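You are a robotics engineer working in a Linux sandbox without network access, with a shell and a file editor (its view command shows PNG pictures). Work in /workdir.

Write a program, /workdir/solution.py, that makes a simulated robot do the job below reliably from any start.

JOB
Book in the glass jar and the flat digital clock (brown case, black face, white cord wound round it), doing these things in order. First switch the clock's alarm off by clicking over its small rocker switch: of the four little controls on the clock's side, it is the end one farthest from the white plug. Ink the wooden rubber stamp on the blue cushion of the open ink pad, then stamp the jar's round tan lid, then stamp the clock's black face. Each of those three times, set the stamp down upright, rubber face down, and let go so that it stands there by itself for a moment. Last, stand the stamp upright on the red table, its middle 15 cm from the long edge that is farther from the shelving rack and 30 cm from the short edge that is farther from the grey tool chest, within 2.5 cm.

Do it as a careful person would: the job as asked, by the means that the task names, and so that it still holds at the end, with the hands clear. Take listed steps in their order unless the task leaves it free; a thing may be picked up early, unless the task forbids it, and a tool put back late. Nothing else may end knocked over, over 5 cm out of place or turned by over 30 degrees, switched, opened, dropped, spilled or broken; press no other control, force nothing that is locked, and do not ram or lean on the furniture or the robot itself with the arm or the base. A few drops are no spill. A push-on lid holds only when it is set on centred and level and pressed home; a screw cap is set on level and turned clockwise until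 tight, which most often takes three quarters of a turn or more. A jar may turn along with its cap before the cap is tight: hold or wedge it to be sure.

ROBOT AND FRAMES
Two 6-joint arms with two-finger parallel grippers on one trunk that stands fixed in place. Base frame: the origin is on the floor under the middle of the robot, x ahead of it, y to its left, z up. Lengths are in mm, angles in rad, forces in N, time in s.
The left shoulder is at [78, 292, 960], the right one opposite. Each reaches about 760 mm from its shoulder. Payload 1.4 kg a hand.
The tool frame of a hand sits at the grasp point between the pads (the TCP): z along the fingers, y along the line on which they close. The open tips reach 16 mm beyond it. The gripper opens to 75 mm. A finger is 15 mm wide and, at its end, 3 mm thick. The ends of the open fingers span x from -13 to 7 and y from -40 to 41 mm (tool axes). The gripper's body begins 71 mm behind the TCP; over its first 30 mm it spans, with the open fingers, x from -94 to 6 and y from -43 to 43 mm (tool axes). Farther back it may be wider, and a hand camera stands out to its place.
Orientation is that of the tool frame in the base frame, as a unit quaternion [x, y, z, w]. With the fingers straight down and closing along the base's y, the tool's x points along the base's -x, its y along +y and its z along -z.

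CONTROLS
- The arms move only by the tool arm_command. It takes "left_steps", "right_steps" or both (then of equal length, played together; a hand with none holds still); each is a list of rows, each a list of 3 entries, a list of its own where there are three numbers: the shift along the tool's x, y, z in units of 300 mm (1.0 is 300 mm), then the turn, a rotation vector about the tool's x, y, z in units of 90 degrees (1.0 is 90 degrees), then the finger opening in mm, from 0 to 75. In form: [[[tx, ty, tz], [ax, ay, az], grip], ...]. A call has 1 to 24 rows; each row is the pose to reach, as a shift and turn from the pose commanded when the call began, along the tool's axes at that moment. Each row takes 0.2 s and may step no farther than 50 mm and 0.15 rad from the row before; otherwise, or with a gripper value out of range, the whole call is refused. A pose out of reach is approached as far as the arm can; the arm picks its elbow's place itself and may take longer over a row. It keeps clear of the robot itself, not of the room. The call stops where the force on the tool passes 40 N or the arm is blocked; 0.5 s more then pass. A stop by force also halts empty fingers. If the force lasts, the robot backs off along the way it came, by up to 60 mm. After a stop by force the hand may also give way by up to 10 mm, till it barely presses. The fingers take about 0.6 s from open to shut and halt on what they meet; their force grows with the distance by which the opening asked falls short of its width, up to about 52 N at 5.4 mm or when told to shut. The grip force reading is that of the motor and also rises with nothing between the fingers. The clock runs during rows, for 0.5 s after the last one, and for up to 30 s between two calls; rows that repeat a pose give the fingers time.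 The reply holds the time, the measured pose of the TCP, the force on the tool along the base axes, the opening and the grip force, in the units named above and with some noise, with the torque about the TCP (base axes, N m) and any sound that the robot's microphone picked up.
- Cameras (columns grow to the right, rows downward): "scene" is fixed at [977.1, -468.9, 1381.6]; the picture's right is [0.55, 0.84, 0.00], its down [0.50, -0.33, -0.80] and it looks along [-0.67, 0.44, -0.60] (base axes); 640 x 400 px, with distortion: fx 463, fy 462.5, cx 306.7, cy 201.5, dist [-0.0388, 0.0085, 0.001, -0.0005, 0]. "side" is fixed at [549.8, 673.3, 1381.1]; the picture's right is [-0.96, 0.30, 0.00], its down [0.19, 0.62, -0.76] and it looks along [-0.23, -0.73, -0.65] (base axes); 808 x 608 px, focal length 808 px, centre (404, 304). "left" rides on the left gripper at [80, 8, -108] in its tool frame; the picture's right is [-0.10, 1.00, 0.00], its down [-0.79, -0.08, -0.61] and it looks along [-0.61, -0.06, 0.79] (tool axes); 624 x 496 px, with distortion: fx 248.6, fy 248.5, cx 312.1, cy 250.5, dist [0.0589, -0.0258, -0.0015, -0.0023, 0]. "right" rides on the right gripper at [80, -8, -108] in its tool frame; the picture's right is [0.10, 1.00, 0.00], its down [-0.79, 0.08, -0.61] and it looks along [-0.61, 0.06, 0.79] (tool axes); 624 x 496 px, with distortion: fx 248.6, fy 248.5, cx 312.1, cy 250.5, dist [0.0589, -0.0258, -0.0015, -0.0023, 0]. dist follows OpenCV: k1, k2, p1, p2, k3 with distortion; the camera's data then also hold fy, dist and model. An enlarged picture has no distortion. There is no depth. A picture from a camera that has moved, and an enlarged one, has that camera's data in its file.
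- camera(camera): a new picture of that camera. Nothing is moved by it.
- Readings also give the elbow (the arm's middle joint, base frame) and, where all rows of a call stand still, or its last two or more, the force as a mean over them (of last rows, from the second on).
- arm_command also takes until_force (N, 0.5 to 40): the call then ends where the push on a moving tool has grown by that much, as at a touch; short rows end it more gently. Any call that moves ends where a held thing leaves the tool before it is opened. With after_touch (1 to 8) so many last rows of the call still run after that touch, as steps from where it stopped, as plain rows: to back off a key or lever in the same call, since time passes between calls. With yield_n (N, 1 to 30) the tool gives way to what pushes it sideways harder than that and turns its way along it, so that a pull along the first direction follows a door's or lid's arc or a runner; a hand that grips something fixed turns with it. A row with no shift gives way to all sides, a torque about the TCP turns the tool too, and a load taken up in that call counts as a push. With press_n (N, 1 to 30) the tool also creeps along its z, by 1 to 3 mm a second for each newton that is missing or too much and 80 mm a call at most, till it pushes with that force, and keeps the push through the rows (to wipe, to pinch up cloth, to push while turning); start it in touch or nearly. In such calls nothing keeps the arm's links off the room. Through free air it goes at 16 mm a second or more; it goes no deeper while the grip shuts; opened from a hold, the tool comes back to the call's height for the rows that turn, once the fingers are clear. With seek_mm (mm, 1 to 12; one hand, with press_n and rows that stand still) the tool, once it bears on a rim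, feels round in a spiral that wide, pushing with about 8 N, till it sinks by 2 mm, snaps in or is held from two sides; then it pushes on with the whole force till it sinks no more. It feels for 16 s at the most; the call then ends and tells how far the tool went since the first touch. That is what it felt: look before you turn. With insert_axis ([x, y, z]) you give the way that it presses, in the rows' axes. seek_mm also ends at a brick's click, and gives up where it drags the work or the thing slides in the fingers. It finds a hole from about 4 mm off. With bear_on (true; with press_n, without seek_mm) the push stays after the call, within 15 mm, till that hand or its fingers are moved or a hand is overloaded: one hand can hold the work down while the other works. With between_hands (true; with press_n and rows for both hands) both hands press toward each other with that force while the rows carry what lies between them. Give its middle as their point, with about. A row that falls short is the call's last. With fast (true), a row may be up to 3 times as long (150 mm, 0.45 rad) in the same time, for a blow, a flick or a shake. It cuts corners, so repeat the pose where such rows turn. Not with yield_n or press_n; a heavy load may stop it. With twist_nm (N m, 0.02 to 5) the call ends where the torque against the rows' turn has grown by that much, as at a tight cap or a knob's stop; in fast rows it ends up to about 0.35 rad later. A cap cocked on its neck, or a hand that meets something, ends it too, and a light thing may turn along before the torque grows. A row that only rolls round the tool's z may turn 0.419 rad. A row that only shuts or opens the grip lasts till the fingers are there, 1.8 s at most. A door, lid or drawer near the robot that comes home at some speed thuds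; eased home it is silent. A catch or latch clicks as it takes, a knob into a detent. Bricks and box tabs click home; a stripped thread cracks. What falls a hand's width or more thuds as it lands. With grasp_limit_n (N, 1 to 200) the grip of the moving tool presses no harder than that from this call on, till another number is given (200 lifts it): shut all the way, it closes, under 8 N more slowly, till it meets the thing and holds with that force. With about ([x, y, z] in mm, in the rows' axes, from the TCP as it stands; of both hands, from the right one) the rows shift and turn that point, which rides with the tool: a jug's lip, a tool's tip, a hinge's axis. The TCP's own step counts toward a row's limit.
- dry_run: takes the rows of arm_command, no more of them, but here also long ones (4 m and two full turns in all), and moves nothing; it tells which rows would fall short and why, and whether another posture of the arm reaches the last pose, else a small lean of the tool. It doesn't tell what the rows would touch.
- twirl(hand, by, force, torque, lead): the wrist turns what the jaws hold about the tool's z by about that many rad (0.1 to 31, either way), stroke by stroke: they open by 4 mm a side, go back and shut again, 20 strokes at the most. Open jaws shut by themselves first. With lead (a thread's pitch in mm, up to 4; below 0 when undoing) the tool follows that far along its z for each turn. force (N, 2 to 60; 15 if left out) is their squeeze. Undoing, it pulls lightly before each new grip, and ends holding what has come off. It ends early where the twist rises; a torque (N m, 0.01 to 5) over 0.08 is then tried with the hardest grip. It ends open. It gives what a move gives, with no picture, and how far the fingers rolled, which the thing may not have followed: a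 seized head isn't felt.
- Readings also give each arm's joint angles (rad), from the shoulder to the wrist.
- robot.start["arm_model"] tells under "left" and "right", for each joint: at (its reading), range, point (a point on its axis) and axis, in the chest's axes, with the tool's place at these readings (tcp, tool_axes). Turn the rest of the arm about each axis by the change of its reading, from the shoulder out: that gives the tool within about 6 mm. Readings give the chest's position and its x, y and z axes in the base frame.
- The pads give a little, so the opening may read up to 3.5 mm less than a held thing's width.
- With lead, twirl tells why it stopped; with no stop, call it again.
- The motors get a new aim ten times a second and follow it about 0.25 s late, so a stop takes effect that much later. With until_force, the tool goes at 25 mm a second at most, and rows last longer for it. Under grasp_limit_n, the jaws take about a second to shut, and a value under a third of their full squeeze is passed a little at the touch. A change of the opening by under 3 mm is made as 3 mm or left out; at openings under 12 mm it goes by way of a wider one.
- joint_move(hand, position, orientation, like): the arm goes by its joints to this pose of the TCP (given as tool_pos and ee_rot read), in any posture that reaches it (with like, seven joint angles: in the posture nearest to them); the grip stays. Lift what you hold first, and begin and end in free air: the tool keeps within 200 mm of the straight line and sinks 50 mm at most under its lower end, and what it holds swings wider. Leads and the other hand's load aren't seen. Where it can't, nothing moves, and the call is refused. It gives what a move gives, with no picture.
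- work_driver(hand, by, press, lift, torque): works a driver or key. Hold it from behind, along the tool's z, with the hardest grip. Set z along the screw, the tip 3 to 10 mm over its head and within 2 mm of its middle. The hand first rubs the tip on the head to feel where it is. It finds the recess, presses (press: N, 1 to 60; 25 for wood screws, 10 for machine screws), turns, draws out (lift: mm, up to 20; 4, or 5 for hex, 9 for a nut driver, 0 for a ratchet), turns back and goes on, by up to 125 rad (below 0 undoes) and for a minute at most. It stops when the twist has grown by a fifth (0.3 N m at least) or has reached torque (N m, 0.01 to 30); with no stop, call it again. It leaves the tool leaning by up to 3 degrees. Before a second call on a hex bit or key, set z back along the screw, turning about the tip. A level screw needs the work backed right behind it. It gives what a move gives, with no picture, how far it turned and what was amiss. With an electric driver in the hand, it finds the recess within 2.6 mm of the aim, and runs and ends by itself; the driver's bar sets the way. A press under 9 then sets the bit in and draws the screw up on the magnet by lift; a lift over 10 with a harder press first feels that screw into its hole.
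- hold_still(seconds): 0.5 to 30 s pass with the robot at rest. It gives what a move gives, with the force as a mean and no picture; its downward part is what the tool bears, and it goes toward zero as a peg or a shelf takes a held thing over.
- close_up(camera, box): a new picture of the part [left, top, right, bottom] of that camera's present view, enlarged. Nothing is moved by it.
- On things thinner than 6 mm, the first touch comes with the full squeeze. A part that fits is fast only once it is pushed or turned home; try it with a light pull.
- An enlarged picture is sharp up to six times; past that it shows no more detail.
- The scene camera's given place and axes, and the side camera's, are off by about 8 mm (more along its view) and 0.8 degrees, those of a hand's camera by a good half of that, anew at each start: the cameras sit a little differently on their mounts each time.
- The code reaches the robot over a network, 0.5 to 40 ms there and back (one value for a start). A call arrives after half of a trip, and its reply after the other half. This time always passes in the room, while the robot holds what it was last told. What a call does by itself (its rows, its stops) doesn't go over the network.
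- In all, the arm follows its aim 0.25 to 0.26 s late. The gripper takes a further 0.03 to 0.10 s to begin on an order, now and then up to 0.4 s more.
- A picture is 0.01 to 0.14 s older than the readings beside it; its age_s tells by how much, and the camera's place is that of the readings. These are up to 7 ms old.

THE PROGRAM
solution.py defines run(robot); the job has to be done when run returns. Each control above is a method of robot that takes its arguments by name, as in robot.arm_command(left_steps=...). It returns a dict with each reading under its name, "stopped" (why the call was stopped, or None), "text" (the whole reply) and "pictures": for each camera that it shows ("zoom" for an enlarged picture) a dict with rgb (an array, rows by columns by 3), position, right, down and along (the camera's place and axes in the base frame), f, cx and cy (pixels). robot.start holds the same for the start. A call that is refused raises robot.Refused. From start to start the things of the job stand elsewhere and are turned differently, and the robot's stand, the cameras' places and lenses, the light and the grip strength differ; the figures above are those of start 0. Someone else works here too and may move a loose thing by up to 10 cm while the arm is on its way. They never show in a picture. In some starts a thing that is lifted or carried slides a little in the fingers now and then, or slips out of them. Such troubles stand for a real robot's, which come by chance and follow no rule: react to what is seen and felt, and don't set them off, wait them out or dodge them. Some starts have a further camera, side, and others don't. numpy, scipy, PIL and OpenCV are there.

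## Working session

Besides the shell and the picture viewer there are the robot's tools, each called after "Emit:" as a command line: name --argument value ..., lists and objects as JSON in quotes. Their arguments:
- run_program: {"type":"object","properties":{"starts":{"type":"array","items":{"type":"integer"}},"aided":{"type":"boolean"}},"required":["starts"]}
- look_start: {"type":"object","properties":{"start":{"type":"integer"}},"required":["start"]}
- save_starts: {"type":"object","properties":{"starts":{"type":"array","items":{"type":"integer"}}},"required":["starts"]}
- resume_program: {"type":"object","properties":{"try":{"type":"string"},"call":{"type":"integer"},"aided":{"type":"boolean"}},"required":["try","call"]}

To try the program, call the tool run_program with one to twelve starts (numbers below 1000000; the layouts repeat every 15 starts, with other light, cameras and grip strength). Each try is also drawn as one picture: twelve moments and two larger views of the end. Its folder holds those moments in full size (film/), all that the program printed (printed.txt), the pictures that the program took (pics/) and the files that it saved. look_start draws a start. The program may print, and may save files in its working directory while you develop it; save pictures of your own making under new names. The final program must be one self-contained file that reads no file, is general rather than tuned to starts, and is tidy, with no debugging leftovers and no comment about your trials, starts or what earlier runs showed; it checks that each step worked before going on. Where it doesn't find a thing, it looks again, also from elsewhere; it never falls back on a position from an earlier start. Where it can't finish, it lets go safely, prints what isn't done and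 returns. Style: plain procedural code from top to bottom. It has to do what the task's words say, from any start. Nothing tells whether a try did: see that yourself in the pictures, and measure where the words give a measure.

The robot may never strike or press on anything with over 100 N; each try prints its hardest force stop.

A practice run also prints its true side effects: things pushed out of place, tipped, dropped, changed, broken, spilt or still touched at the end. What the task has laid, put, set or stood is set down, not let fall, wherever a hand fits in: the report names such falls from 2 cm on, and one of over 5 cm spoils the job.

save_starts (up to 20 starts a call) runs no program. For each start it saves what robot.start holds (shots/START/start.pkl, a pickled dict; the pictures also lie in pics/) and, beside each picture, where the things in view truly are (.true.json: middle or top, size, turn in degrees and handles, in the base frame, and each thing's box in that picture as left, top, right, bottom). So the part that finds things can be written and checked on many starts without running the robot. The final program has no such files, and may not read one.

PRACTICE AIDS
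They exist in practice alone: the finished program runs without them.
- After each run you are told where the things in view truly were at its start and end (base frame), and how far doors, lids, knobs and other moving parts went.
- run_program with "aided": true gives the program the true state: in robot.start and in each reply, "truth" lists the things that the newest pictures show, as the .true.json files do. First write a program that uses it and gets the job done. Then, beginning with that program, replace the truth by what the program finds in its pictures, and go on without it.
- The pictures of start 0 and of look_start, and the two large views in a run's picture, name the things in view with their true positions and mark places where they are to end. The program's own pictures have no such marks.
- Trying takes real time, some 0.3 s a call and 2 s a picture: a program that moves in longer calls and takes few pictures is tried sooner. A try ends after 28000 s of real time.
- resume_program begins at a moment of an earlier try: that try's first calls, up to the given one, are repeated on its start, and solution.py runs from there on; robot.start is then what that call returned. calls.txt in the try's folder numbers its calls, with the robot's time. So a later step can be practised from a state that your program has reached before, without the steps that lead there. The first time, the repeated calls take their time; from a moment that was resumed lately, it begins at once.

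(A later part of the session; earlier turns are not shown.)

Emit:
run_program --starts '[110,103,108,112,113,114,115,116,117,118]' --aided true

```text
start 110: the program ran to its end; ended at 312 s after 190 calls; force stops 0; side effects: none; picture: runs/024_start110/film.png
truly, at the start (base frame, mm): alarm switch middle [505.0, -65.0, 786.0], turned to 12.0 degrees (shut -12.0, open 12.0); rubber stamp middle [530.0, 177.0, 799.0], turned -135.0 degrees; ink pad top [411.0, 63.0, 774.0], turned -15.0 degrees; lid middle [643.0, 205.0, 837.0], turned -135.0 degrees; digital clock middle [621.0, -126.0, 785.0], turned -135.0 degrees; red table top [1150.0, 421.0, 760.0], turned -135.0 degrees; ink pad middle [420.0, 97.0, 768.0], turned -15.0 degrees; hour button middle [572.0, 1.0, 786.0], slid to -0.0 (shut 0.0, open 2.0); clock plug middle [579.0, -26.0, 814.0], turned -42.0 degrees; frosted glass jar middle [643.0, 205.0, 797.0], turned -135.0 degrees; number 6 strip outlet middle [652.0, 42.0, 789.0], slid to -0.0 (shut 0.0, open 0.0)
truly, at the end (base frame, mm): alarm switch middle [505.0, -65.0, 786.0], turned to -12.0 degrees (shut -12.0, open 12.0); rubber stamp middle [561.0, 291.0, 799.0], turned -100.0 degrees; ink pad top [411.0, 63.0, 774.0], turned -15.0 degrees; lid middle [643.0, 205.0, 837.0], turned -135.0 degrees; digital clock middle [621.0, -126.0, 785.0], turned -135.0 degrees; red table top [1150.0, 421.0, 760.0], turned -135.0 degrees; ink pad middle [420.0, 97.0, 768.0], turned -15.0 degrees; frosted glass jar middle [643.0, 205.0, 797.0], turned -135.0 degrees; hour button middle [572.0, 1.0, 786.0], slid to -0.0 (shut 0.0, open 2.0); minute button middle [548.0, -23.0, 786.0], slid to -0.0 (shut 0.0, open 2.0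); clock plug middle [579.0, -27.0, 814.0], turned -42.0 degrees; alarm set button middle [528.0, -43.0, 786.0], slid to -0.0 (shut 0.0, open 2.0); number 6 strip outlet middle [652.0, 42.0, 789.0], slid to -0.0 (shut 0.0, open 0.0); number 5 strip outlet middle [694.0, 100.0, 789.0], slid to -0.0 (shut 0.0, open 0.0); number 4 strip outlet middle [737.0, 157.0, 789.0], slid to -0.0 (shut 0.0, open 0.0); power strip middle [719.0, 85.0, 779.0], turned -127.0 degrees
truly, parts that move: alarm switch turns from -12 (shut) to 12 (open) degrees: 12 at the start, -12 to 12 on the way, -12 at the end; hour button slides from 0 (shut) to 2 (open) mm: -0 at the start, -0 to -0 on the way, -0 at the end; number 6 strip outlet slides from 0 (shut) to 0 (open) mm: -0 at the start, -0 to -0 on the way, -0 at the end; number 5 strip outlet slides from 0 (shut) to 0 (open) mm: -0 at the start, -0 to -0 on the way, -0 at the end; number 3 strip outlet slides from 0 (shut) to 0 (open) mm: -0 at the start, -0 to -0 on the way, -0 at the end; number 2 strip outlet slides from 0 (shut) to 0 (open) mm: -0 at the start, -0 to -0 on the way, -0 at the end; minute button slides from 0 (shut) to 2 (open) mm: -0 at the start, -0 to -0 on the way, -0 at the end; alarm set button slides from 0 (shut) to 2 (open) mm: -0 at the start, -0 to -0 on the way, -0 at the end
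Done.

start 103: the program ran to its end; ended at 377 s after 234 calls; force stops 0; side effects: none; picture: runs/024_start103/film.png
truly, at the start (base frame, mm): alarm switch middle [434.0, -136.0, 786.0], turned to 12.0 degrees (shut -12.0, open 12.0); rubber stamp middle [460.0, 106.0, 799.0], turned -135.0 degrees; ink pad top [328.0, 78.0, 774.0], turned -167.0 degrees; lid middle [573.0, 134.0, 837.0], turned -135.0 degrees; digital clock middle [551.0, -196.0, 785.0], turned -135.0 degrees; red table top [1079.0, 350.0, 760.0], turned -135.0 degrees; ink pad middle [337.0, 43.0, 768.0], turned -167.0 degrees; frosted glass jar middle [573.0, 134.0, 797.0], turned -135.0 degrees; minute button middle [477.0, -94.0, 786.0], slid to -0.0 (shut 0.0, open 2.0); clock plug middle [509.0, -97.0, 814.0], turned -42.0 degrees; alarm set button middle [457.0, -114.0, 786.0], slid to -0.0 (shut 0.0, open 2.0); number 6 strip outlet middle [581.0, -29.0, 789.0], slid to -0.0 (shut 0.0, open 0.0); number 5 strip outlet middle [624.0, 29.0, 789.0], slid to -0.0 (shut 0.0, open 0.0); clock cord middle [527.0, -176.0, 792.0]; number 4 strip outlet middle [666.0, 86.0, 789.0], slid to -0.0 (shut 0.0, open 0.0)
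truly, at the end (base frame, mm): alarm switch middle [434.0, -135.0, 786.0], turned to -12.0 degrees (shut -12.0, open 12.0); rubber stamp middle [491.0, 221.0, 799.0], turned -99.0 degrees; ink pad top [328.0, 78.0, 774.0], turned -167.0 degrees; lid middle [573.0, 134.0, 837.0], turned -135.0 degrees; digital clock middle [551.0, -196.0, 785.0], turned -135.0 degrees; red table top [1079.0, 350.0, 760.0], turned -135.0 degrees; ink pad middle [337.0, 43.0, 768.0], turned -167.0 degrees; frosted glass jar middle [573.0, 134.0, 797.0], turned -135.0 degrees; hour button middle [502.0, -70.0, 786.0], slid to -0.0 (shut 0.0, open 2.0); minute button middle [477.0, -94.0, 786.0], slid to -0.0 (shut 0.0, open 2.0); clock plug middle [509.0, -97.0, 814.0], turned -42.0 degrees; alarm set button middle [457.0, -114.0, 786.0], slid to -0.0 (shut 0.0, open 2.0); number 6 strip outlet middle [581.0, -29.0, 789.0], slid to -0.0 (shut 0.0, open 0.0); number 5 strip outlet middle [624.0, 29.0, 789.0], slid to -0.0 (shut 0.0, open 0.0); number 4 strip outlet middle [666.0, 86.0, 789.0], slid to -0.0 (shut 0.0, open 0.0); clock cord middle [527.0, -176.0, 792.0]
truly, parts that move: alarm switch turns from -12 (shut) to 12 (open) degrees: 12 at the start, -12 to 12 on the way, -12 at the end; minute button slides from 0 (shut) to 2 (open) mm: -0 at the start, -0 to -0 on the way, -0 at the end; alarm set button slides from 0 (shut) to 2 (open) mm: -0 at the start, -0 to -0 on the way, -0 at the end; number 6 strip outlet slides from 0 (shut) to 0 (open) mm: -0 at the start, -0 to -0 on the way, -0 at the end; number 5 strip outlet slides from 0 (shut) to 0 (open) mm: -0 at the start, -0 to -0 on the way, -0 at the end; number 4 strip outlet slides from 0 (shut) to 0 (open) mm: -0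 at the start, -0 to -0 on the way, -0 at the end; number 3 strip outlet slides from 0 (shut) to 0 (open) mm: -0 at the start, -0 to -0 on the way, -0 at the end; hour button slides from 0 (shut) to 2 (open) mm: -0 at the start, -0 to -0 on the way, -0 at the end
Done.

start 108: the program ran to its end; ended at 347 s after 206 calls; force stops 0; side effects: none; picture: runs/024_start108/film.png
truly, at the start (base frame, mm): alarm switch middle [505.0, -136.0, 786.0], turned to 12.0 degrees (shut -12.0, open 12.0); rubber stamp middle [530.0, 106.0, 799.0], turned -135.0 degrees; ink pad top [425.0, 18.0, 774.0], turned -138.0 degrees; lid middle [643.0, 134.0, 837.0], turned -135.0 degrees; digital clock middle [621.0, -196.0, 785.0], turned -135.0 degrees; red table top [1150.0, 351.0, 760.0], turned -135.0 degrees; ink pad middle [449.0, -9.0, 768.0], turned -138.0 degrees; alarm set button middle [528.0, -113.0, 786.0], slid to -0.0 (shut 0.0, open 2.0); minute button middle [548.0, -94.0, 786.0], slid to -0.0 (shut 0.0, open 2.0); frosted glass jar middle [643.0, 134.0, 797.0], turned -135.0 degrees; hour button middle [572.0, -70.0, 786.0], slid to -0.0 (shut 0.0, open 2.0); clock plug middle [579.0, -97.0, 814.0], turned -42.0 degrees
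truly, at the end (base frame, mm): alarm switch middle [505.0, -135.0, 786.0], turned to -12.0 degrees (shut -12.0, open 12.0); rubber stamp middle [559.0, 226.0, 799.0], turned -100.0 degrees; ink pad top [425.0, 18.0, 774.0], turned -138.0 degrees; lid middle [643.0, 134.0, 837.0], turned -135.0 degrees; digital clock middle [622.0, -196.0, 785.0], turned -135.0 degrees; red table top [1150.0, 351.0, 760.0], turned -135.0 degrees; ink pad middle [449.0, -9.0, 768.0], turned -138.0 degrees; frosted glass jar middle [643.0, 134.0, 797.0], turned -135.0 degrees; hour button middle [572.0, -70.0, 786.0], slid to -0.0 (shut 0.0, open 2.0); minute button middle [548.0, -94.0, 786.0], slid to -0.0 (shut 0.0, open 2.0); clock plug middle [579.0, -97.0, 814.0], turned -42.0 degrees; alarm set button middle [528.0, -114.0, 786.0], slid to -0.0 (shut 0.0, open 2.0); number 6 strip outlet middle [652.0, -29.0, 789.0], slid to -0.0 (shut 0.0, open 0.0); number 5 strip outlet middle [694.0, 29.0, 789.0], slid to -0.0 (shut 0.0, open 0.0); number 4 strip outlet middle [737.0, 86.0, 789.0], slid to -0.0 (shut 0.0, open 0.0); power strip middle [719.0, 14.0, 779.0], turned -127.0 degrees
truly, parts that move: alarm switch turns from -12 (shut) to 12 (open) degrees: 12 at the start, -12 to 12 on the way, -12 at the end; alarm set button slides from 0 (shut) to 2 (open) mm: -0 at the start, -0 to -0 on the way, -0 at the end; minute button slides from 0 (shut) to 2 (open) mm: -0 at the start, -0 to -0 on the way, -0 at the end; hour button slides from 0 (shut) to 2 (open) mm: -0 at the start, -0 to -0 on the way, -0 at the end; number 6 strip outlet slides from 0 (shut) to 0 (open) mm: -0 at the start, -0 to -0 on the way, -0 at the end; number 5 strip outlet slides from 0 (shut) to 0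 (open) mm: -0 at the start, -0 to -0 on the way, -0 at the end; number 3 strip outlet slides from 0 (shut) to 0 (open) mm: -0 at the start, -0 to -0 on the way, -0 at the end; number 4 strip outlet slides from 0 (shut) to 0 (open) mm: -0 at the start, -0 to -0 on the way, -0 at the end
Done.

start 112: the program ran to its end; ended at 313 s after 191 calls; force stops 0; side effects: none; picture: runs/024_start112/film.png
truly, at the start (base frame, mm): alarm switch middle [505.0, -65.0, 786.0], turned to 12.0 degrees (shut -12.0, open 12.0); rubber stamp middle [530.0, 177.0, 799.0], turned -135.0 degrees; ink pad top [485.0, 90.0, 774.0], turned 122.0 degrees; lid middle [643.0, 205.0, 837.0], turned -135.0 degrees; digital clock middle [621.0, -126.0, 785.0], turned -135.0 degrees; red table top [1150.0, 421.0, 760.0], turned -135.0 degrees; ink pad middle [454.0, 71.0, 768.0], turned 122.0 degrees; clock plug middle [579.0, -26.0, 814.0], turned -42.0 degrees; frosted glass jar middle [643.0, 205.0, 797.0], turned -135.0 degrees; number 6 strip outlet middle [652.0, 42.0, 789.0], slid to -0.0 (shut 0.0, open 0.0)
truly, at the end (base frame, mm): alarm switch middle [505.0, -65.0, 786.0], turned to -12.0 degrees (shut -12.0, open 12.0); rubber stamp middle [566.0, 290.0, 799.0], turned 80.0 degrees; ink pad top [485.0, 90.0, 774.0], turned 122.0 degrees; lid middle [643.0, 205.0, 837.0], turned -135.0 degrees; digital clock middle [622.0, -126.0, 785.0], turned -135.0 degrees; red table top [1150.0, 421.0, 760.0], turned -135.0 degrees; ink pad middle [454.0, 71.0, 768.0], turned 122.0 degrees; frosted glass jar middle [643.0, 205.0, 797.0], turned -135.0 degrees; hour button middle [573.0, 1.0, 786.0], slid to -0.0 (shut 0.0, open 2.0); minute button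 middle [548.0, -23.0, 786.0], slid to -0.0 (shut 0.0, open 2.0); clock plug middle [579.0, -27.0, 814.0], turned -42.0 degrees; alarm set button middle [528.0, -43.0, 786.0], slid to -0.0 (shut 0.0, open 2.0); number 6 strip outlet middle [652.0, 42.0, 789.0], slid to -0.0 (shut 0.0, open 0.0); number 5 strip outlet middle [694.0, 100.0, 789.0], slid to -0.0 (shut 0.0, open 0.0); number 4 strip outlet middle [737.0, 157.0, 789.0], slid to -0.0 (shut 0.0, open 0.0); power strip middle [719.0, 85.0, 779.0], turned -127.0 degrees
truly, parts that move: alarm switch turns from -12 (shut) to 12 (open) degrees: 12 at the start, -12 to 12 on the way, -12 at the end; number 6 strip outlet slides from 0 (shut) to 0 (open) mm: -0 at the start, -0 to -0 on the way, -0 at the end; number 5 strip outlet slides from 0 (shut) to 0 (open) mm: -0 at the start, -0 to -0 on the way, -0 at the end; number 3 strip outlet slides from 0 (shut) to 0 (open) mm: -0 at the start, -0 to -0 on the way, -0 at the end; number 2 strip outlet slides from 0 (shut) to 0 (open) mm: -0 at the start, -0 to -0 on the way, -0 at the end; number 4 strip outlet slides from 0 (shut) to 0 (open) mm: -0 at the start, -0 to -0 on the way, -0 at the end; minute button slides from 0 (shut) to 2 (open) mm: -0 at the start, -0 to -0 on the way, -0 at the end; alarm set button slides from 0 (shut) to 2 (open) mm: -0 at the start, -0 to -0 on the way, -0 at the end
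Done.

start 113: the program ran to its end; ended at 291 s after 179 calls; force stops 0; side effects: none; picture: runs/024_start113/film.png
truly, at the start (base frame, mm): alarm switch middle [399.0, -100.0, 786.0], turned to 12.0 degrees (shut -12.0, open 12.0); rubber stamp middle [424.0, 141.0, 799.0], turned -135.0 degrees; ink pad top [321.0, 56.0, 774.0], turned 58.0 degrees; lid middle [537.0, 170.0, 837.0], turned -135.0 degrees; digital clock middle [515.0, -161.0, 785.0], turned -135.0 degrees; red table top [1044.0, 386.0, 760.0], turned -135.0 degrees; ink pad middle [290.0, 75.0, 768.0], turned 58.0 degrees; frosted glass jar middle [537.0, 170.0, 797.0], turned -135.0 degrees; hour button middle [466.0, -35.0, 786.0], slid to -0.0 (shut 0.0, open 2.0); clock plug middle [473.0, -62.0, 814.0], turned -42.0 degrees; minute button middle [442.0, -59.0, 786.0], slid to -0.0 (shut 0.0, open 2.0); alarm set button middle [422.0, -78.0, 786.0], slid to -0.0 (shut 0.0, open 2.0); number 6 strip outlet middle [546.0, 7.0, 789.0], slid to -0.0 (shut 0.0, open 0.0); number 5 strip outlet middle [588.0, 64.0, 789.0], slid to -0.0 (shut 0.0, open 0.0); number 4 strip outlet middle [631.0, 121.0, 789.0], slid to -0.0 (shut 0.0, open 0.0); power strip middle [613.0, 49.0, 779.0], turned -127.0 degrees
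truly, at the end (base frame, mm): alarm switch middle [399.0, -100.0, 786.0], turned to -12.0 degrees (shut -12.0, open 12.0); rubber stamp middle [458.0, 260.0, 799.0], turned -99.0 degrees; ink pad top [321.0, 56.0, 774.0], turned 58.0 degrees; lid middle [537.0, 170.0, 837.0], turned -135.0 degrees; digital clock middle [515.0, -161.0, 785.0], turned -135.0 degrees; red table top [1044.0, 386.0, 760.0], turned -135.0 degrees; ink pad middle [290.0, 75.0, 768.0], turned 58.0 degrees; frosted glass jar middle [537.0, 170.0, 797.0], turned -135.0 degrees; hour button middle [466.0, -35.0, 786.0], slid to -0.0 (shut 0.0, open 2.0); minute button middle [442.0, -59.0, 786.0], slid to -0.0 (shut 0.0, open 2.0); clock plug middle [473.0, -62.0, 814.0], turned -42.0 degrees; alarm set button middle [422.0, -78.0, 786.0], slid to -0.0 (shut 0.0, open 2.0); number 6 strip outlet middle [546.0, 7.0, 789.0], slid to -0.0 (shut 0.0, open 0.0); number 5 strip outlet middle [588.0, 64.0, 789.0], slid to -0.0 (shut 0.0, open 0.0); number 4 strip outlet middle [631.0, 121.0, 789.0], slid to -0.0 (shut 0.0, open 0.0); power strip middle [613.0, 49.0, 779.0], turned -127.0 degrees
truly, parts that move: alarm switch turns from -12 (shut) to 12 (open) degrees: 12 at the start, -12 to 12 on the way, -12 at the end; hour button slides from 0 (shut) to 2 (open) mm: -0 at the start, -0 to -0 on the way, -0 at the end; minute button slides from 0 (shut) to 2 (open) mm: -0 at the start, -0 to -0 on the way, -0 at the end; alarm set button slides from 0 (shut) to 2 (open) mm: -0 at the start, -0 to -0 on the way, -0 at the end; number 6 strip outlet slides from 0 (shut) to 0 (open) mm: -0 at the start, -0 to -0 on the way, -0 at the end; number 5 strip outlet slides from 0 (shut) to 0 (open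) mm: -0 at the start, -0 to -0 on the way, -0 at the end; number 4 strip outlet slides from 0 (shut) to 0 (open) mm: -0 at the start, -0 to -0 on the way, -0 at the end; number 3 strip outlet slides from 0 (shut) to 0 (open) mm: -0 at the start, -0 to -0 on the way, -0 at the end
Done.

start 114: the program ran to its end; ended at 318 s after 198 calls; force stops 0; side effects: none; picture: runs/024_start114/film.png
truly, at the start (base frame, mm): alarm switch middle [434.0, -65.0, 786.0], turned to 12.0 degrees (shut -12.0, open 12.0); rubber stamp middle [460.0, 177.0, 799.0], turned -135.0 degrees; ink pad top [353.0, 213.0, 774.0], turned 103.0 degrees; lid middle [573.0, 205.0, 837.0], turned -135.0 degrees; digital clock middle [551.0, -126.0, 785.0], turned -135.0 degrees; red table top [1079.0, 421.0, 760.0], turned -135.0 degrees; ink pad middle [318.0, 205.0, 768.0], turned 103.0 degrees; frosted glass jar middle [573.0, 205.0, 797.0], turned -135.0 degrees; minute button middle [477.0, -23.0, 786.0], slid to -0.0 (shut 0.0, open 2.0); hour button middle [502.0, 1.0, 786.0], slid to -0.0 (shut 0.0, open 2.0); alarm set button middle [457.0, -43.0, 786.0], slid to -0.0 (shut 0.0, open 2.0); clock plug middle [509.0, -27.0, 814.0], turned -42.0 degrees; number 6 strip outlet middle [581.0, 42.0, 789.0], slid to -0.0 (shut 0.0, open 0.0); number 5 strip outlet middle [624.0, 99.0, 789.0], slid to -0.0 (shut 0.0, open 0.0); clock cord middle [527.0, -105.0, 792.0]; upright masking tape strip middle [686.0, -284.0, 862.0], turned -132.0 degrees
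truly, at the end (base frame, mm): alarm switch middle [434.0, -65.0, 786.0], turned to -12.0 degrees (shut -12.0, open 12.0); rubber stamp middle [490.0, 280.0, 799.0], turned -88.0 degrees; ink pad top [354.0, 213.0, 774.0], turned 103.0 degrees; lid middle [573.0, 205.0, 837.0], turned -135.0 degrees; digital clock middle [551.0, -126.0, 785.0], turned -135.0 degrees; red table top [1079.0, 421.0, 760.0], turned -135.0 degrees; ink pad middle [318.0, 205.0, 768.0], turned 103.0 degrees; frosted glass jar middle [573.0, 205.0, 797.0], turned -135.0 degrees; hour button middle [502.0, 1.0, 786.0], slid to -0.0 (shut 0.0, open 2.0); minute button middle [477.0, -23.0, 786.0], slid to -0.0 (shut 0.0, open 2.0); clock plug middle [508.0, -27.0, 814.0], turned -42.0 degrees; alarm set button middle [457.0, -43.0, 786.0], slid to -0.0 (shut 0.0, open 2.0); number 6 strip outlet middle [581.0, 42.0, 789.0], slid to -0.0 (shut 0.0, open 0.0); number 5 strip outlet middle [624.0, 99.0, 789.0], slid to -0.0 (shut 0.0, open 0.0); number 4 strip outlet middle [666.0, 157.0, 789.0], slid to -0.0 (shut 0.0, open 0.0); power strip middle [649.0, 84.0, 779.0], turned -127.0 degrees
truly, parts that move: alarm switch turns from -12 (shut) to 12 (open) degrees: 12 at the start, -12 to 12 on the way, -12 at the end; minute button slides from 0 (shut) to 2 (open) mm: -0 at the start, -0 to -0 on the way, -0 at the end; hour button slides from 0 (shut) to 2 (open) mm: -0 at the start, -0 to -0 on the way, -0 at the end; alarm set button slides from 0 (shut) to 2 (open) mm: -0 at the start, -0 to -0 on the way, -0 at the end; number 6 strip outlet slides from 0 (shut) to 0 (open) mm: -0 at the start, -0 to -0 on the way, -0 at the end; number 5 strip outlet slides from 0 (shut) to 0 (open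) mm: -0 at the start, -0 to -0 on the way, -0 at the end; number 3 strip outlet slides from 0 (shut) to 0 (open) mm: -0 at the start, -0 to -0 on the way, -0 at the end; number 4 strip outlet slides from 0 (shut) to 0 (open) mm: -0 at the start, -0 to -0 on the way, -0 at the end
Done.

start 115: the program ran to its end; ended at 327 s after 198 calls; force stops 0; side effects: none; picture: runs/024_start115/film.png
truly, at the start (base frame, mm): alarm switch middle [434.0, -136.0, 786.0], turned to 12.0 degrees (shut -12.0, open 12.0); rubber stamp middle [460.0, 106.0, 799.0], turned -135.0 degrees; ink pad top [367.0, 69.0, 774.0], turned 131.0 degrees; lid middle [573.0, 134.0, 837.0], turned -135.0 degrees; digital clock middle [551.0, -196.0, 785.0], turned -135.0 degrees; red table top [1079.0, 350.0, 760.0], turned -135.0 degrees; ink pad middle [340.0, 45.0, 768.0], turned 131.0 degrees; frosted glass jar middle [573.0, 134.0, 797.0], turned -135.0 degrees; hour button middle [502.0, -70.0, 786.0], slid to -0.0 (shut 0.0, open 2.0); minute button middle [477.0, -94.0, 786.0], slid to -0.0 (shut 0.0, open 2.0); clock plug middle [509.0, -97.0, 814.0], turned -42.0 degrees; alarm set button middle [457.0, -114.0, 786.0], slid to -0.0 (shut 0.0, open 2.0); number 6 strip outlet middle [581.0, -29.0, 789.0], slid to -0.0 (shut 0.0, open 0.0); number 5 strip outlet middle [624.0, 29.0, 789.0], slid to -0.0 (shut 0.0, open 0.0); number 4 strip outlet middle [666.0, 86.0, 789.0], slid to -0.0 (shut 0.0, open 0.0); clock cord middle [527.0, -176.0, 792.0]
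truly, at the end (base frame, mm): alarm switch middle [434.0, -136.0, 786.0], turned to -12.0 degrees (shut -12.0, open 12.0); rubber stamp middle [491.0, 219.0, 799.0], turned 81.0 degrees; ink pad top [367.0, 69.0, 774.0], turned 131.0 degrees; lid middle [573.0, 134.0, 837.0], turned -135.0 degrees; digital clock middle [551.0, -197.0, 785.0], turned -135.0 degrees; red table top [1079.0, 350.0, 760.0], turned -135.0 degrees; ink pad middle [340.0, 45.0, 768.0], turned 131.0 degrees; frosted glass jar middle [573.0, 134.0, 797.0], turned -135.0 degrees; hour button middle [501.0, -70.0, 786.0], slid to -0.0 (shut 0.0, open 2.0); minute button middle [477.0, -94.0, 786.0], slid to -0.0 (shut 0.0, open 2.0); clock plug middle [508.0, -97.0, 814.0], turned -42.0 degrees; alarm set button middle [457.0, -114.0, 786.0], slid to -0.0 (shut 0.0, open 2.0); number 6 strip outlet middle [581.0, -29.0, 789.0], slid to -0.0 (shut 0.0, open 0.0); number 5 strip outlet middle [624.0, 29.0, 789.0], slid to -0.0 (shut 0.0, open 0.0); number 4 strip outlet middle [666.0, 86.0, 789.0], slid to -0.0 (shut 0.0, open 0.0); clock cord middle [526.0, -176.0, 792.0]
truly, parts that move: alarm switch turns from -12 (shut) to 12 (open) degrees: 12 at the start, -12 to 12 on the way, -12 at the end; hour button slides from 0 (shut) to 2 (open) mm: -0 at the start, -0 to -0 on the way, -0 at the end; minute button slides from 0 (shut) to 2 (open) mm: -0 at the start, -0 to -0 on the way, -0 at the end; alarm set button slides from 0 (shut) to 2 (open) mm: -0 at the start, -0 to -0 on the way, -0 at the end; number 6 strip outlet slides from 0 (shut) to 0 (open) mm: -0 at the start, -0 to -0 on the way, -0 at the end; number 5 strip outlet slides from 0 (shut) to 0 (open) mm: -0 at the start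, -0 to -0 on the way, -0 at the end; number 4 strip outlet slides from 0 (shut) to 0 (open) mm: -0 at the start, -0 to -0 on the way, -0 at the end; number 3 strip outlet slides from 0 (shut) to 0 (open) mm: -0 at the start, -0 to -0 on the way, -0 at the end
Done.

start 116: the program ran to its end; ended at 318 s after 195 calls; force stops 0; side effects: none; picture: runs/024_start116/film.png
truly, at the start (base frame, mm): alarm switch middle [434.0, -65.0, 786.0], turned to 12.0 degrees (shut -12.0, open 12.0); rubber stamp middle [460.0, 177.0, 799.0], turned -135.0 degrees; ink pad top [295.0, 120.0, 774.0], turned -128.0 degrees; lid middle [573.0, 205.0, 837.0], turned -135.0 degrees; digital clock middle [551.0, -126.0, 785.0], turned -135.0 degrees; red table top [1079.0, 421.0, 760.0], turned -135.0 degrees; ink pad middle [324.0, 98.0, 768.0], turned -128.0 degrees; minute button middle [477.0, -23.0, 786.0], slid to -0.0 (shut 0.0, open 2.0); alarm set button middle [457.0, -43.0, 786.0], slid to -0.0 (shut 0.0, open 2.0); clock plug middle [509.0, -27.0, 814.0], turned -42.0 degrees; frosted glass jar middle [573.0, 205.0, 797.0], turned -135.0 degrees; number 6 strip outlet middle [581.0, 42.0, 789.0], slid to -0.0 (shut 0.0, open 0.0); number 5 strip outlet middle [624.0, 99.0, 789.0], slid to -0.0 (shut 0.0, open 0.0); clock cord middle [527.0, -105.0, 792.0]; upright masking tape strip middle [686.0, -284.0, 862.0], turned -132.0 degrees
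truly, at the end (base frame, mm): alarm switch middle [435.0, -65.0, 786.0], turned to -12.0 degrees (shut -12.0, open 12.0); rubber stamp middle [492.0, 297.0, 799.0], turned -99.0 degrees; ink pad top [295.0, 120.0, 774.0], turned -128.0 degrees; lid middle [573.0, 205.0, 837.0], turned -135.0 degrees; digital clock middle [551.0, -126.0, 785.0], turned -135.0 degrees; red table top [1079.0, 421.0, 760.0], turned -135.0 degrees; ink pad middle [324.0, 98.0, 768.0], turned -128.0 degrees; frosted glass jar middle [573.0, 205.0, 797.0], turned -135.0 degrees; hour button middle [502.0, 1.0, 786.0], slid to -0.0 (shut 0.0, open 2.0); minute button middle [477.0, -23.0, 786.0], slid to -0.0 (shut 0.0, open 2.0); clock plug middle [508.0, -27.0, 814.0], turned -42.0 degrees; alarm set button middle [458.0, -43.0, 786.0], slid to -0.0 (shut 0.0, open 2.0); number 6 strip outlet middle [581.0, 42.0, 789.0], slid to -0.0 (shut 0.0, open 0.0); number 5 strip outlet middle [624.0, 99.0, 789.0], slid to -0.0 (shut 0.0, open 0.0); number 4 strip outlet middle [666.0, 157.0, 789.0], slid to -0.0 (shut 0.0, open 0.0); power strip middle [649.0, 84.0, 779.0], turned -127.0 degrees
truly, parts that move: alarm switch turns from -12 (shut) to 12 (open) degrees: 12 at the start, -12 to 12 on the way, -12 at the end; minute button slides from 0 (shut) to 2 (open) mm: -0 at the start, -0 to -0 on the way, -0 at the end; alarm set button slides from 0 (shut) to 2 (open) mm: -0 at the start, -0 to -0 on the way, -0 at the end; number 6 strip outlet slides from 0 (shut) to 0 (open) mm: -0 at the start, -0 to -0 on the way, -0 at the end; number 5 strip outlet slides from 0 (shut) to 0 (open) mm: -0 at the start, -0 to -0 on the way, -0 at the end; number 3 strip outlet slides from 0 (shut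) to 0 (open) mm: -0 at the start, -0 to -0 on the way, -0 at the end; hour button slides from 0 (shut) to 2 (open) mm: -0 at the start, -0 to -0 on the way, -0 at the end; flash rate dial turns from 0 (shut) to 270 (open) degrees: 0 at the start, 0 to 0 on the way, 0 at the end
Done.

start 117: the program ran to its end; ended at 367 s after 223 calls; force stops 0; side effects: none; picture: runs/024_start117/film.png
truly, at the start (base frame, mm): alarm switch middle [469.0, -100.0, 786.0], turned to 12.0 degrees (shut -12.0, open 12.0); rubber stamp middle [495.0, 142.0, 799.0], turned -135.0 degrees; ink pad top [373.0, 109.0, 774.0], turned -161.0 degrees; lid middle [608.0, 170.0, 837.0], turned -135.0 degrees; digital clock middle [586.0, -161.0, 785.0], turned -135.0 degrees; red table top [1115.0, 386.0, 760.0], turned -135.0 degrees; ink pad middle [385.0, 75.0, 768.0], turned -161.0 degrees; minute button middle [513.0, -58.0, 786.0], slid to -0.0 (shut 0.0, open 2.0); alarm set button middle [493.0, -78.0, 786.0], slid to -0.0 (shut 0.0, open 2.0); clock plug middle [544.0, -62.0, 814.0], turned -42.0 degrees; frosted glass jar middle [608.0, 170.0, 797.0], turned -135.0 degrees; number 6 strip outlet middle [616.0, 7.0, 789.0], slid to -0.0 (shut 0.0, open 0.0); number 5 strip outlet middle [659.0, 64.0, 789.0], slid to -0.0 (shut 0.0, open 0.0); clock cord middle [562.0, -140.0, 792.0]
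truly, at the end (base frame, mm): alarm switch middle [470.0, -100.0, 786.0], turned to -12.0 degrees (shut -12.0, open 12.0); rubber stamp middle [523.0, 260.0, 799.0], turned -99.0 degrees; ink pad top [373.0, 109.0, 774.0], turned -161.0 degrees; lid middle [608.0, 170.0, 837.0], turned -135.0 degrees; digital clock middle [586.0, -161.0, 785.0], turned -135.0 degrees; red table top [1115.0, 386.0, 760.0], turned -135.0 degrees; ink pad middle [385.0, 75.0, 768.0], turned -161.0 degrees; frosted glass jar middle [608.0, 170.0, 797.0], turned -135.0 degrees; hour button middle [537.0, -35.0, 786.0], slid to -0.0 (shut 0.0, open 2.0); minute button middle [513.0, -59.0, 786.0], slid to -0.0 (shut 0.0, open 2.0); clock plug middle [544.0, -62.0, 814.0], turned -42.0 degrees; alarm set button middle [493.0, -78.0, 786.0], slid to -0.0 (shut 0.0, open 2.0); number 6 strip outlet middle [616.0, 7.0, 789.0], slid to -0.0 (shut 0.0, open 0.0); number 5 strip outlet middle [659.0, 64.0, 789.0], slid to -0.0 (shut 0.0, open 0.0); number 4 strip outlet middle [702.0, 121.0, 789.0], slid to -0.0 (shut 0.0, open 0.0); power strip middle [684.0, 49.0, 779.0], turned -127.0 degrees
truly, parts that move: alarm switch turns from -12 (shut) to 12 (open) degrees: 12 at the start, -12 to 12 on the way, -12 at the end; minute button slides from 0 (shut) to 2 (open) mm: -0 at the start, -0 to -0 on the way, -0 at the end; alarm set button slides from 0 (shut) to 2 (open) mm: -0 at the start, -0 to -0 on the way, -0 at the end; number 6 strip outlet slides from 0 (shut) to 0 (open) mm: -0 at the start, -0 to -0 on the way, -0 at the end; number 5 strip outlet slides from 0 (shut) to 0 (open) mm: -0 at the start, -0 to -0 on the way, -0 at the end; number 3 strip outlet slides from 0 (shut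) to 0 (open) mm: -0 at the start, -0 to -0 on the way, -0 at the end; hour button slides from 0 (shut) to 2 (open) mm: -0 at the start, -0 to -0 on the way, -0 at the end; number 4 strip outlet slides from 0 (shut) to 0 (open) mm: -0 at the start, -0 to -0 on the way, -0 at the end
Done.

start 118: the program ran to its end; ended at 308 s after 193 calls; force stops 0; side effects: none; picture: runs/024_start118/film.png
truly, at the start (base frame, mm): alarm switch middle [434.0, -136.0, 786.0], turned to 12.0 degrees (shut -12.0, open 12.0); rubber stamp middle [460.0, 106.0, 799.0], turned -135.0 degrees; ink pad top [328.0, 78.0, 774.0], turned -166.0 degrees; lid middle [573.0, 134.0, 837.0], turned -135.0 degrees; digital clock middle [551.0, -196.0, 785.0], turned -135.0 degrees; red table top [1079.0, 351.0, 760.0], turned -135.0 degrees; ink pad middle [337.0, 43.0, 768.0], turned -166.0 degrees; frosted glass jar middle [573.0, 134.0, 797.0], turned -135.0 degrees; hour button middle [502.0, -70.0, 786.0], slid to -0.0 (shut 0.0, open 2.0); minute button middle [477.0, -94.0, 786.0], slid to -0.0 (shut 0.0, open 2.0); clock plug middle [509.0, -97.0, 814.0], turned -42.0 degrees; alarm set button middle [457.0, -113.0, 786.0], slid to -0.0 (shut 0.0, open 2.0); number 6 strip outlet middle [581.0, -29.0, 789.0], slid to -0.0 (shut 0.0, open 0.0); number 5 strip outlet middle [624.0, 29.0, 789.0], slid to -0.0 (shut 0.0, open 0.0); clock cord middle [527.0, -176.0, 792.0]; number 4 strip outlet middle [666.0, 86.0, 789.0], slid to -0.0 (shut 0.0, open 0.0)
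truly, at the end (base frame, mm): alarm switch middle [434.0, -135.0, 786.0], turned to -12.0 degrees (shut -12.0, open 12.0); rubber stamp middle [492.0, 220.0, 799.0], turned -99.0 degrees; ink pad top [328.0, 78.0, 774.0], turned -166.0 degrees; lid middle [573.0, 134.0, 837.0], turned -135.0 degrees; digital clock middle [551.0, -196.0, 785.0], turned -135.0 degrees; red table top [1079.0, 351.0, 760.0], turned -135.0 degrees; ink pad middle [337.0, 43.0, 768.0], turned -166.0 degrees; frosted glass jar middle [573.0, 134.0, 797.0], turned -135.0 degrees; hour button middle [502.0, -70.0, 786.0], slid to -0.0 (shut 0.0, open 2.0); minute button middle [477.0, -94.0, 786.0], slid to -0.0 (shut 0.0, open 2.0); clock plug middle [508.0, -97.0, 814.0], turned -42.0 degrees; alarm set button middle [458.0, -114.0, 786.0], slid to -0.0 (shut 0.0, open 2.0); number 6 strip outlet middle [581.0, -29.0, 789.0], slid to -0.0 (shut 0.0, open 0.0); number 5 strip outlet middle [624.0, 29.0, 789.0], slid to -0.0 (shut 0.0, open 0.0); number 4 strip outlet middle [666.0, 86.0, 789.0], slid to -0.0 (shut 0.0, open 0.0); clock cord middle [527.0, -176.0, 792.0]
truly, parts that move: alarm switch turns from -12 (shut) to 12 (open) degrees: 12 at the start, -12 to 12 on the way, -12 at the end; hour button slides from 0 (shut) to 2 (open) mm: -0 at the start, -0 to -0 on the way, -0 at the end; minute button slides from 0 (shut) to 2 (open) mm: -0 at the start, -0 to -0 on the way, -0 at the end; alarm set button slides from 0 (shut) to 2 (open) mm: -0 at the start, -0 to -0 on the way, -0 at the end; number 6 strip outlet slides from 0 (shut) to 0 (open) mm: -0 at the start, -0 to -0 on the way, -0 at the end; number 5 strip outlet slides from 0 (shut) to 0 (open) mm: -0 at the start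, -0 to -0 on the way, -0 at the end; number 4 strip outlet slides from 0 (shut) to 0 (open) mm: -0 at the start, -0 to -0 on the way, -0 at the end; number 3 strip outlet slides from 0 (shut) to 0 (open) mm: -0 at the start, -0 to -0 on the way, -0 at the end
Done.
```

```bash
cd /workdir; python3 sm.py 024 600; grep -h "release at" runs/024*/log.txt | sed -e 's/  */ /g' | cut -c1-110 | head -44
```

```text
start103 t 377.4 R0.69/0.4 click@8 R0.41/0.46 pad[ 0.5 -0.5 1. ] jar[ 1.5 0.2 -1.5] <NOT SET clock True t222.2> <ASIDE t224.6> clock[-1.2 -1.2 -1.6] table[ 0.1 0.9 -0.5] M0.45 [ 1.9 -1.1 -0.6] true 4 -1
start108 t 346.7 R0.85/0.49 click@8 R0.51/0.58 pad[ 1.1 -0.2 2. ] jar[ 0.9 1.2 -1.3] <LOST clock t219.4> <NOT SET clock True t219.4> <FOUND clock t231.0> clock[-2.9 -6.5 1. ] table[-1.2 -0.7 -4.5] M0.45 [ 3.4 5.1 -3.2] true 5 4
start110 t 312.1 R0.7/0.46 click@6 R0.5/0.71 pad[ 3.2 -0.5 -1.5] jar[ 1.5 1.8 -1.2] clock[ 0.3 -7.3 0.2] table[ 0.1 0.1 -3.4] M0.45 [-1.1 -0.7 -3.4] true 3 -1
start112 t 313.4 R0.67/0.45 click@12 R0.4/0.52 pad[ 2.2 -2. -0.9] jar[ 1. 1.2 -2.6] clock[ 1.7 0.8 -1.3] table[ 1.5 -1.1 2.4] M0.45 [ 4.2 -6.3 -0.6] true 6 -6
start113 t 290.7 R0.72/0.43 click@4 R0.49/0.56 pad[-2.5 0.3 2.6] jar[ 2. -0.4 -2.5] clock[-3.4 -1.5 0.3] table[ 2.5 -0.1 -3.9] M0.45 [ 4.9 0.6 -2.3] true 8 -1
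start114 t 317.6 <MOVED clock (548.6 -138.0 771.5 yaw 45.1 lean 0.0) (529.0 -137.0 789.2 yaw 46.1 t29.3> R0.75/0.43 click@8 R0.46/0.62 pad[-3. -1.8 1.4] jar[-0.8 1.1 -0.3] clock[-0.4 -0.1 -0.2] table[ 0.5 -3.6 5.3] M0.45 [ -1.3 -11.9 1.7] true -5 -9
start115 t 326.7 R0.9/0.53 click@10 R0.49/0.7 pad[-2. -1.2 -1.5] jar[-1. 2.5 -0.4] clock[-1.1 -1.8 -1.5] table[ 0.2 -1. 0.2] M0.45 [ 2.5 -2.5 0. ] true 3 -3
start116 t 317.6 R0.71/0.42 click@8 R0.39/0.49 pad[ 0.4 -4. 1.5] jar[ 2.1 0.6 -2.9] clock[ 1.2 -3.3 0.1] table[ 3.5 -1.5 -3.1] M0.45 [ 4.6 3.4 -1.4] true 8 1
start117 t 366.5 R0.8/0.48 click@10 R0.41/0.56 pad[ 0.2 -1.1 -1.9] jar[ 0.8 0.2 -2. ] <NOT SET clock True t223.3> <ASIDE t227.3> clock[ 0. 3.6 -1.8] table[ 2.1 -1.6 -4.4] M0.45 [ 1.6 4.2 -3.8] true 4 4
start118 t 308.5 R0.8/0.49 click@8 R0.51/0.79 pad[ 1.2 -1.3 1.1] jar[-2.5 0.8 -1.8] clock[-0.5 -3.7 1.3] table[ 1.4 -0.7 -1.6] M0.45 [ 1.5 -1.9 -1.6] true 4 -4
 release at [ 1.4 -0.8 2.2] [('rubber st', [328.0, 78.0, 814.0], -166.0, 1, None)]
 release at [ 0.8 -0.1 -0.9] [('rubber st', [574.0, 134.0, 889.0], -115.0, 0, None)]
 release at [ 0.4 0.2 -1.3] [('rubber st', [444.0, 228.0, 799.0], -109.0, 0, None)]
 release at [ 0.9 0.3 -0.8] [('rubber st', [490.0, -161.0, 846.0], -136.0, 1, None)]
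 release at [-0.4 0.6 -1.2] [('rubber st', [491.0, 221.0, 799.0], -99.0, 0, None)]
 release at [ 1.1 -0. 2.6] [('rubber st', [428.0, 17.0, 814.0], -139.0, 3, None)]
 release at [-0.1 1.2 0. ] [('rubber st', [645.0, 135.0, 889.0], -113.0, 1, None)]
 release at [-1.8 0.9 3.2] [('rubber st', [558.0, -160.0, 847.0], -137.0, 10, None)]
 release at [-0.7 0.1 -4.6] [('rubber st', [559.0, 226.0, 799.0], -100.0, 0, None)]
 release at [ 1.4 -0.4 0.1] [('rubber st', [411.0, 64.0, 814.0], 163.0, 2, None)]
 release at [ 2.1 1.4 -0.8] [('rubber st', [645.0, 207.0, 889.0], -132.0, 0, None)]
 release at [ 0.1 -2.2 1.5] [('rubber st', [566.0, -92.0, 846.0], -137.0, 1, None)]
 release at [ 0.6 -0.1 -3.5] [('rubber st', [561.0, 291.0, 799.0], -100.0, 0, None)]
 release at [ 0.7 -0.8 -1.6] [('rubber st', [486.0, 96.0, 814.0], 121.0, 2, None)]
 release at [ 2. 0.5 -2.2] [('rubber st', [644.0, 207.0, 889.0], 104.0, 0, None)]
 release at [ 2.1 -0.9 -0.6] [('rubber st', [562.0, -86.0, 846.0], 43.0, 1, None)]
 release at [ 0.4 -0.8 1.7] [('rubber st', [565.0, 290.0, 799.0], 80.0, 1, None)]
 release at [-1.7 0. 3.6] [('rubber st', [323.0, 52.0, 814.0], -120.0, 5, None)]
 release at [ 2.8 -0.6 -2.7] [('rubber st', [538.0, 169.0, 889.0], -98.0, 1, None)]
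 release at [-3.2 -2.4 1.8] [('rubber st', [456.0, -131.0, 847.0], -135.0, 3, None)]
 release at [ 1.6 -0.4 -4.6] [('rubber st', [458.0, 260.0, 799.0], -99.0, 1, None)]
 release at [-2.7 -2.2 2.3] [('rubber st', [357.0, 211.0, 814.0], -75.0, 1, None)]
 release at [ 0.1 0.5 -1.4] [('rubber st', [573.0, 206.0, 889.0], -88.0, 1, None)]
 release at [0.5 0.8 1.1] [('rubber st', [492.0, -90.0, 846.0], -134.0, 1, None)]
 release at [ 1.2 -1.1 4.6] [('rubber st', [490.0, 280.0, 799.0], -88.0, 1, None)]
 release at [-1.2 -1.5 -0.1] [('rubber st', [369.0, 72.0, 813.0], 132.0, 1, None)]
 release at [-1.4 2.3 -0.3] [('rubber st', [571.0, 136.0, 889.0], 106.0, 1, None)]
 release at [1.1 2. 0.6] [('rubber st', [490.0, -159.0, 846.0], 44.0, 0, None)]
 release at [-0.8 -0.7 0. ] [('rubber st', [490.0, 219.0, 799.0], 81.0, 1, None)]
 release at [-0. -2.5 2.7] [('rubber st', [298.0, 119.0, 813.0], -128.0, 0, None)]
 release at [ 1.8 0.5 -2.5] [('rubber st', [574.0, 206.0, 889.0], -108.0, 1, None)]
 release at [ 1. -1.1 0.6] [('rubber st', [495.0, -91.0, 846.0], -135.0, 1, None)]
 release at [ 2.3 -1.4 -2.4] [('rubber st', [491.0, 297.0, 799.0], -99.0, 1, None)]
 release at [ 0.1 0.4 -0.4] [('rubber st', [369.0, 111.0, 813.0], -161.0, 1, None)]
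 release at [-0.3 0.1 0.5] [('rubber st', [609.0, 170.0, 890.0], -121.0, 1, None)]
 release at [ 1.6 -0.1 -4.2] [('rubber st', [461.0, 280.0, 799.0], -97.0, 2, None)]
 release at [ 0.6 1.9 -0.2] [('rubber st', [524.0, -124.0, 847.0], -135.0, 5, None)]
 release at [ 0.8 -0.7 -4.8] [('rubber st', [523.0, 260.0, 799.0], -99.0, 0, None)]
 release at [ 2.9 -2.7 0.6] [('rubber st', [329.0, 78.0, 814.0], -168.0, 1, None)]
 release at [-1.5 0.3 -1.5] [('rubber st', [571.0, 134.0, 890.0], -126.0, 1, None)]
 release at [-0.7 -2.1 1.7] [('rubber st', [494.0, -164.0, 846.0], -135.0, 1, None)]
 release at [ 0.5 -1.6 -2.2] [('rubber st', [491.0, 220.0, 799.0], -99.0, 1, None)]
```

```bash
cd /workdir && grep -n -B8 -A22 "^MOVED" runs/024_start114/log.txt | sed -e 's/  */ /g' | cut -c1-150 | grep -v "mover"; echo ======; grep -n -B22 -A3 "^LOST" runs/024_start108/log.txt | sed -e 's/  */ /g' | cut -c1-170
```

```text
38- grip 0 0.0 39.2 at [339.6 160.9 961.8] F [ 2.5 -2.6 1.4]
39- travel 2 [-6, 45]
40- movel 24 (390.5 -32.9 961.8 yaw -129.9 lean 52.0) err [-3.8 18.1 0. ] [-1.1 10.2 3.1] F [-3.4 3.3 -0.2] w 0.0 el 2.15 t 24.0 # 7
41- movel 8 (390.5 -32.9 961.8 yaw -129.9 lean 52.0) err [ 1.5 -3.2 5. ] [-0.6 0.8 -0.9] F [-1.2 2.3 2.2] w 0.0 el 2.2 t 26.1 # 8
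42- movel 13 (390.5 -32.9 858.3 yaw -129.9 lean 52.0) err [ 0.2 -0.4 -0.1] [-0.2 -0.2 -0.2] F [ 0.3 -0.3 1.6] w 0.0 el 2.36 t 29.3 # 9
43- look 3 # 10
44- near clock (531.2 -132.3 790.3 yaw 46.7 lean 0.9) 316 0.56
45- best5 clock (529.0 -137.0 789.2 yaw 46.1 lean 0.9) 362 0.64
46:MOVED clock (548.6 -138.0 771.5 yaw 45.1 lean 0.0) (529.0 -137.0 789.2 yaw 46.1 lean 0.9)
47- travel 1 [44]
48- movel 8 (369.2 -34.6 876.0 yaw -128.9 lean 52.0) err [ 0.6 0. -5.1] [ 0.8 -0.2 -0.3] F [ 2. -2.1 -2.7] w 0.0 el 2.39 t 32.2 # 11
49- look 4 # 12
50- near clock (528.4 -136.7 790.1 yaw 46.7 lean 1.3) 322 0.59
51- look 5 # 13
52-ROCKER on/off 0.75 0.43 [('alarm swi', [434.0, -65.0, 786.0], None, None, 12.0)]
68- lowered [ 37.4 34.4 30.1 18.8 15. 8.6 1.2 -5.4 -13.7 -19.6 -25.2 -25.4 -25.8 -26.3] [-2. -0.5 8.3]
======
230- grip 0 30.0 29.0 at [652.6 138.9 896.7] F [ 0.9 -0.6 0.8]
231- movel 8 (652.6 138.9 921.7 yaw -15.6 lean 64.0) err [ -5.5 1.7 -22.2] [ 0.7 2.5 -0. ] F [ 3.6 -0.7 -2.7] w 30.0 el 1.47 t 210.0 # 123
232- movel 7 (652.6 138.9 921.7 yaw -15.6 lean 64.0) err [-1. -0.5 -0.7] [ 0.1 0.4 -0.1] F [-0.2 -0.6 -2.2] w 30.0 el 1.45 t 211.9 # 124
233- look 33 # 125
234- held stamp (648.6 139.3 863.6 yaw 68.1 lean 0.1) 82 0.79
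235- best9 stamp (644.3 142.7 862.9 yaw 80.0 lean 12.6) 79 0.71
236- in hand: knob [-2.2 0.1 -4.7] axis [-63.4 0.1] w 30.0 [('rubber st', [643.0, 137.0, 913.0], -112.0, 0, None)]
237- travel 1 [2]
238- movel 18 (506.7 -103.2 917.9 yaw -39.4 lean 63.4) err [ 4.2 1. 13.6] [-0.3 -2.1 0. ] F [-4. 4. -0.3] w 30.0 el 1.53 t 216.3 # 126
239- look 34 # 127
240- held stamp (511.4 -101.5 872.3 yaw 45.0 lean 1.8) 61 0.58
241- best9 stamp (508.0 -97.4 874.5 yaw 46.0 lean 9.0) 70 0.7
242- in hand: knob [-5.1 -0.4 2.1] axis [-74. -4.1] w 30.0 [('rubber st', [502.0, -106.0, 921.0], -136.0, 1, None)]
243- near clock (632.8 -196.0 753.2 yaw 44.4 lean 0.7) 275 0.67
244- travel 1 [1]
245- movel 12 (567.8 -152.8 873.4 yaw -37.0 lean 74.0) err [-1.5 -0.2 -0.4] [0.5 0.4 0.4] F [-5.2 3.7 1.3] w 30.0 el 1.26 t 219.4 # 128
246- look 35 # 129
247- held stamp (568.0 -154.3 814.6 yaw 44.8 lean 1.1) 70 0.67
248- best9 stamp (568.5 -154.4 815.0 yaw 47.1 lean 1.5) 72 0.71
249- in hand: knob [-3.4 -1. 0.8] axis [-73. -7.1] w 30.0 [('rubber st', [556.0, -158.0, 863.0], -137.0, 9, None)]
250- near clock (634.8 -195.5 752.0 yaw 45.8 lean 0.7) 126 0.23
251- best5 clock (635.3 -196.4 752.7 yaw 45.9 lean 1.2) 132 0.25
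252:LOST clock
253-NOT SET clock True
254- movel 8 (566.3 -153.0 898.0 yaw -37.1 lean 73.4) err [ -0.1 0.1 -19. ] [ 0.7 1. -0.4] F [ 0.6 -0.2 -2.5] w 30.0 el 1.23 t 222.4 # 130
255- movel 7 (566.3 -153.0 898.0 yaw -37.1 lean 73.4) err [ 0.6 -0.6 6. ] [-0.4 -0.4 -0. ] F [ 3.5 -3.8 -2.5] w 30.0 el 1.24 t 224.3 # 131
```

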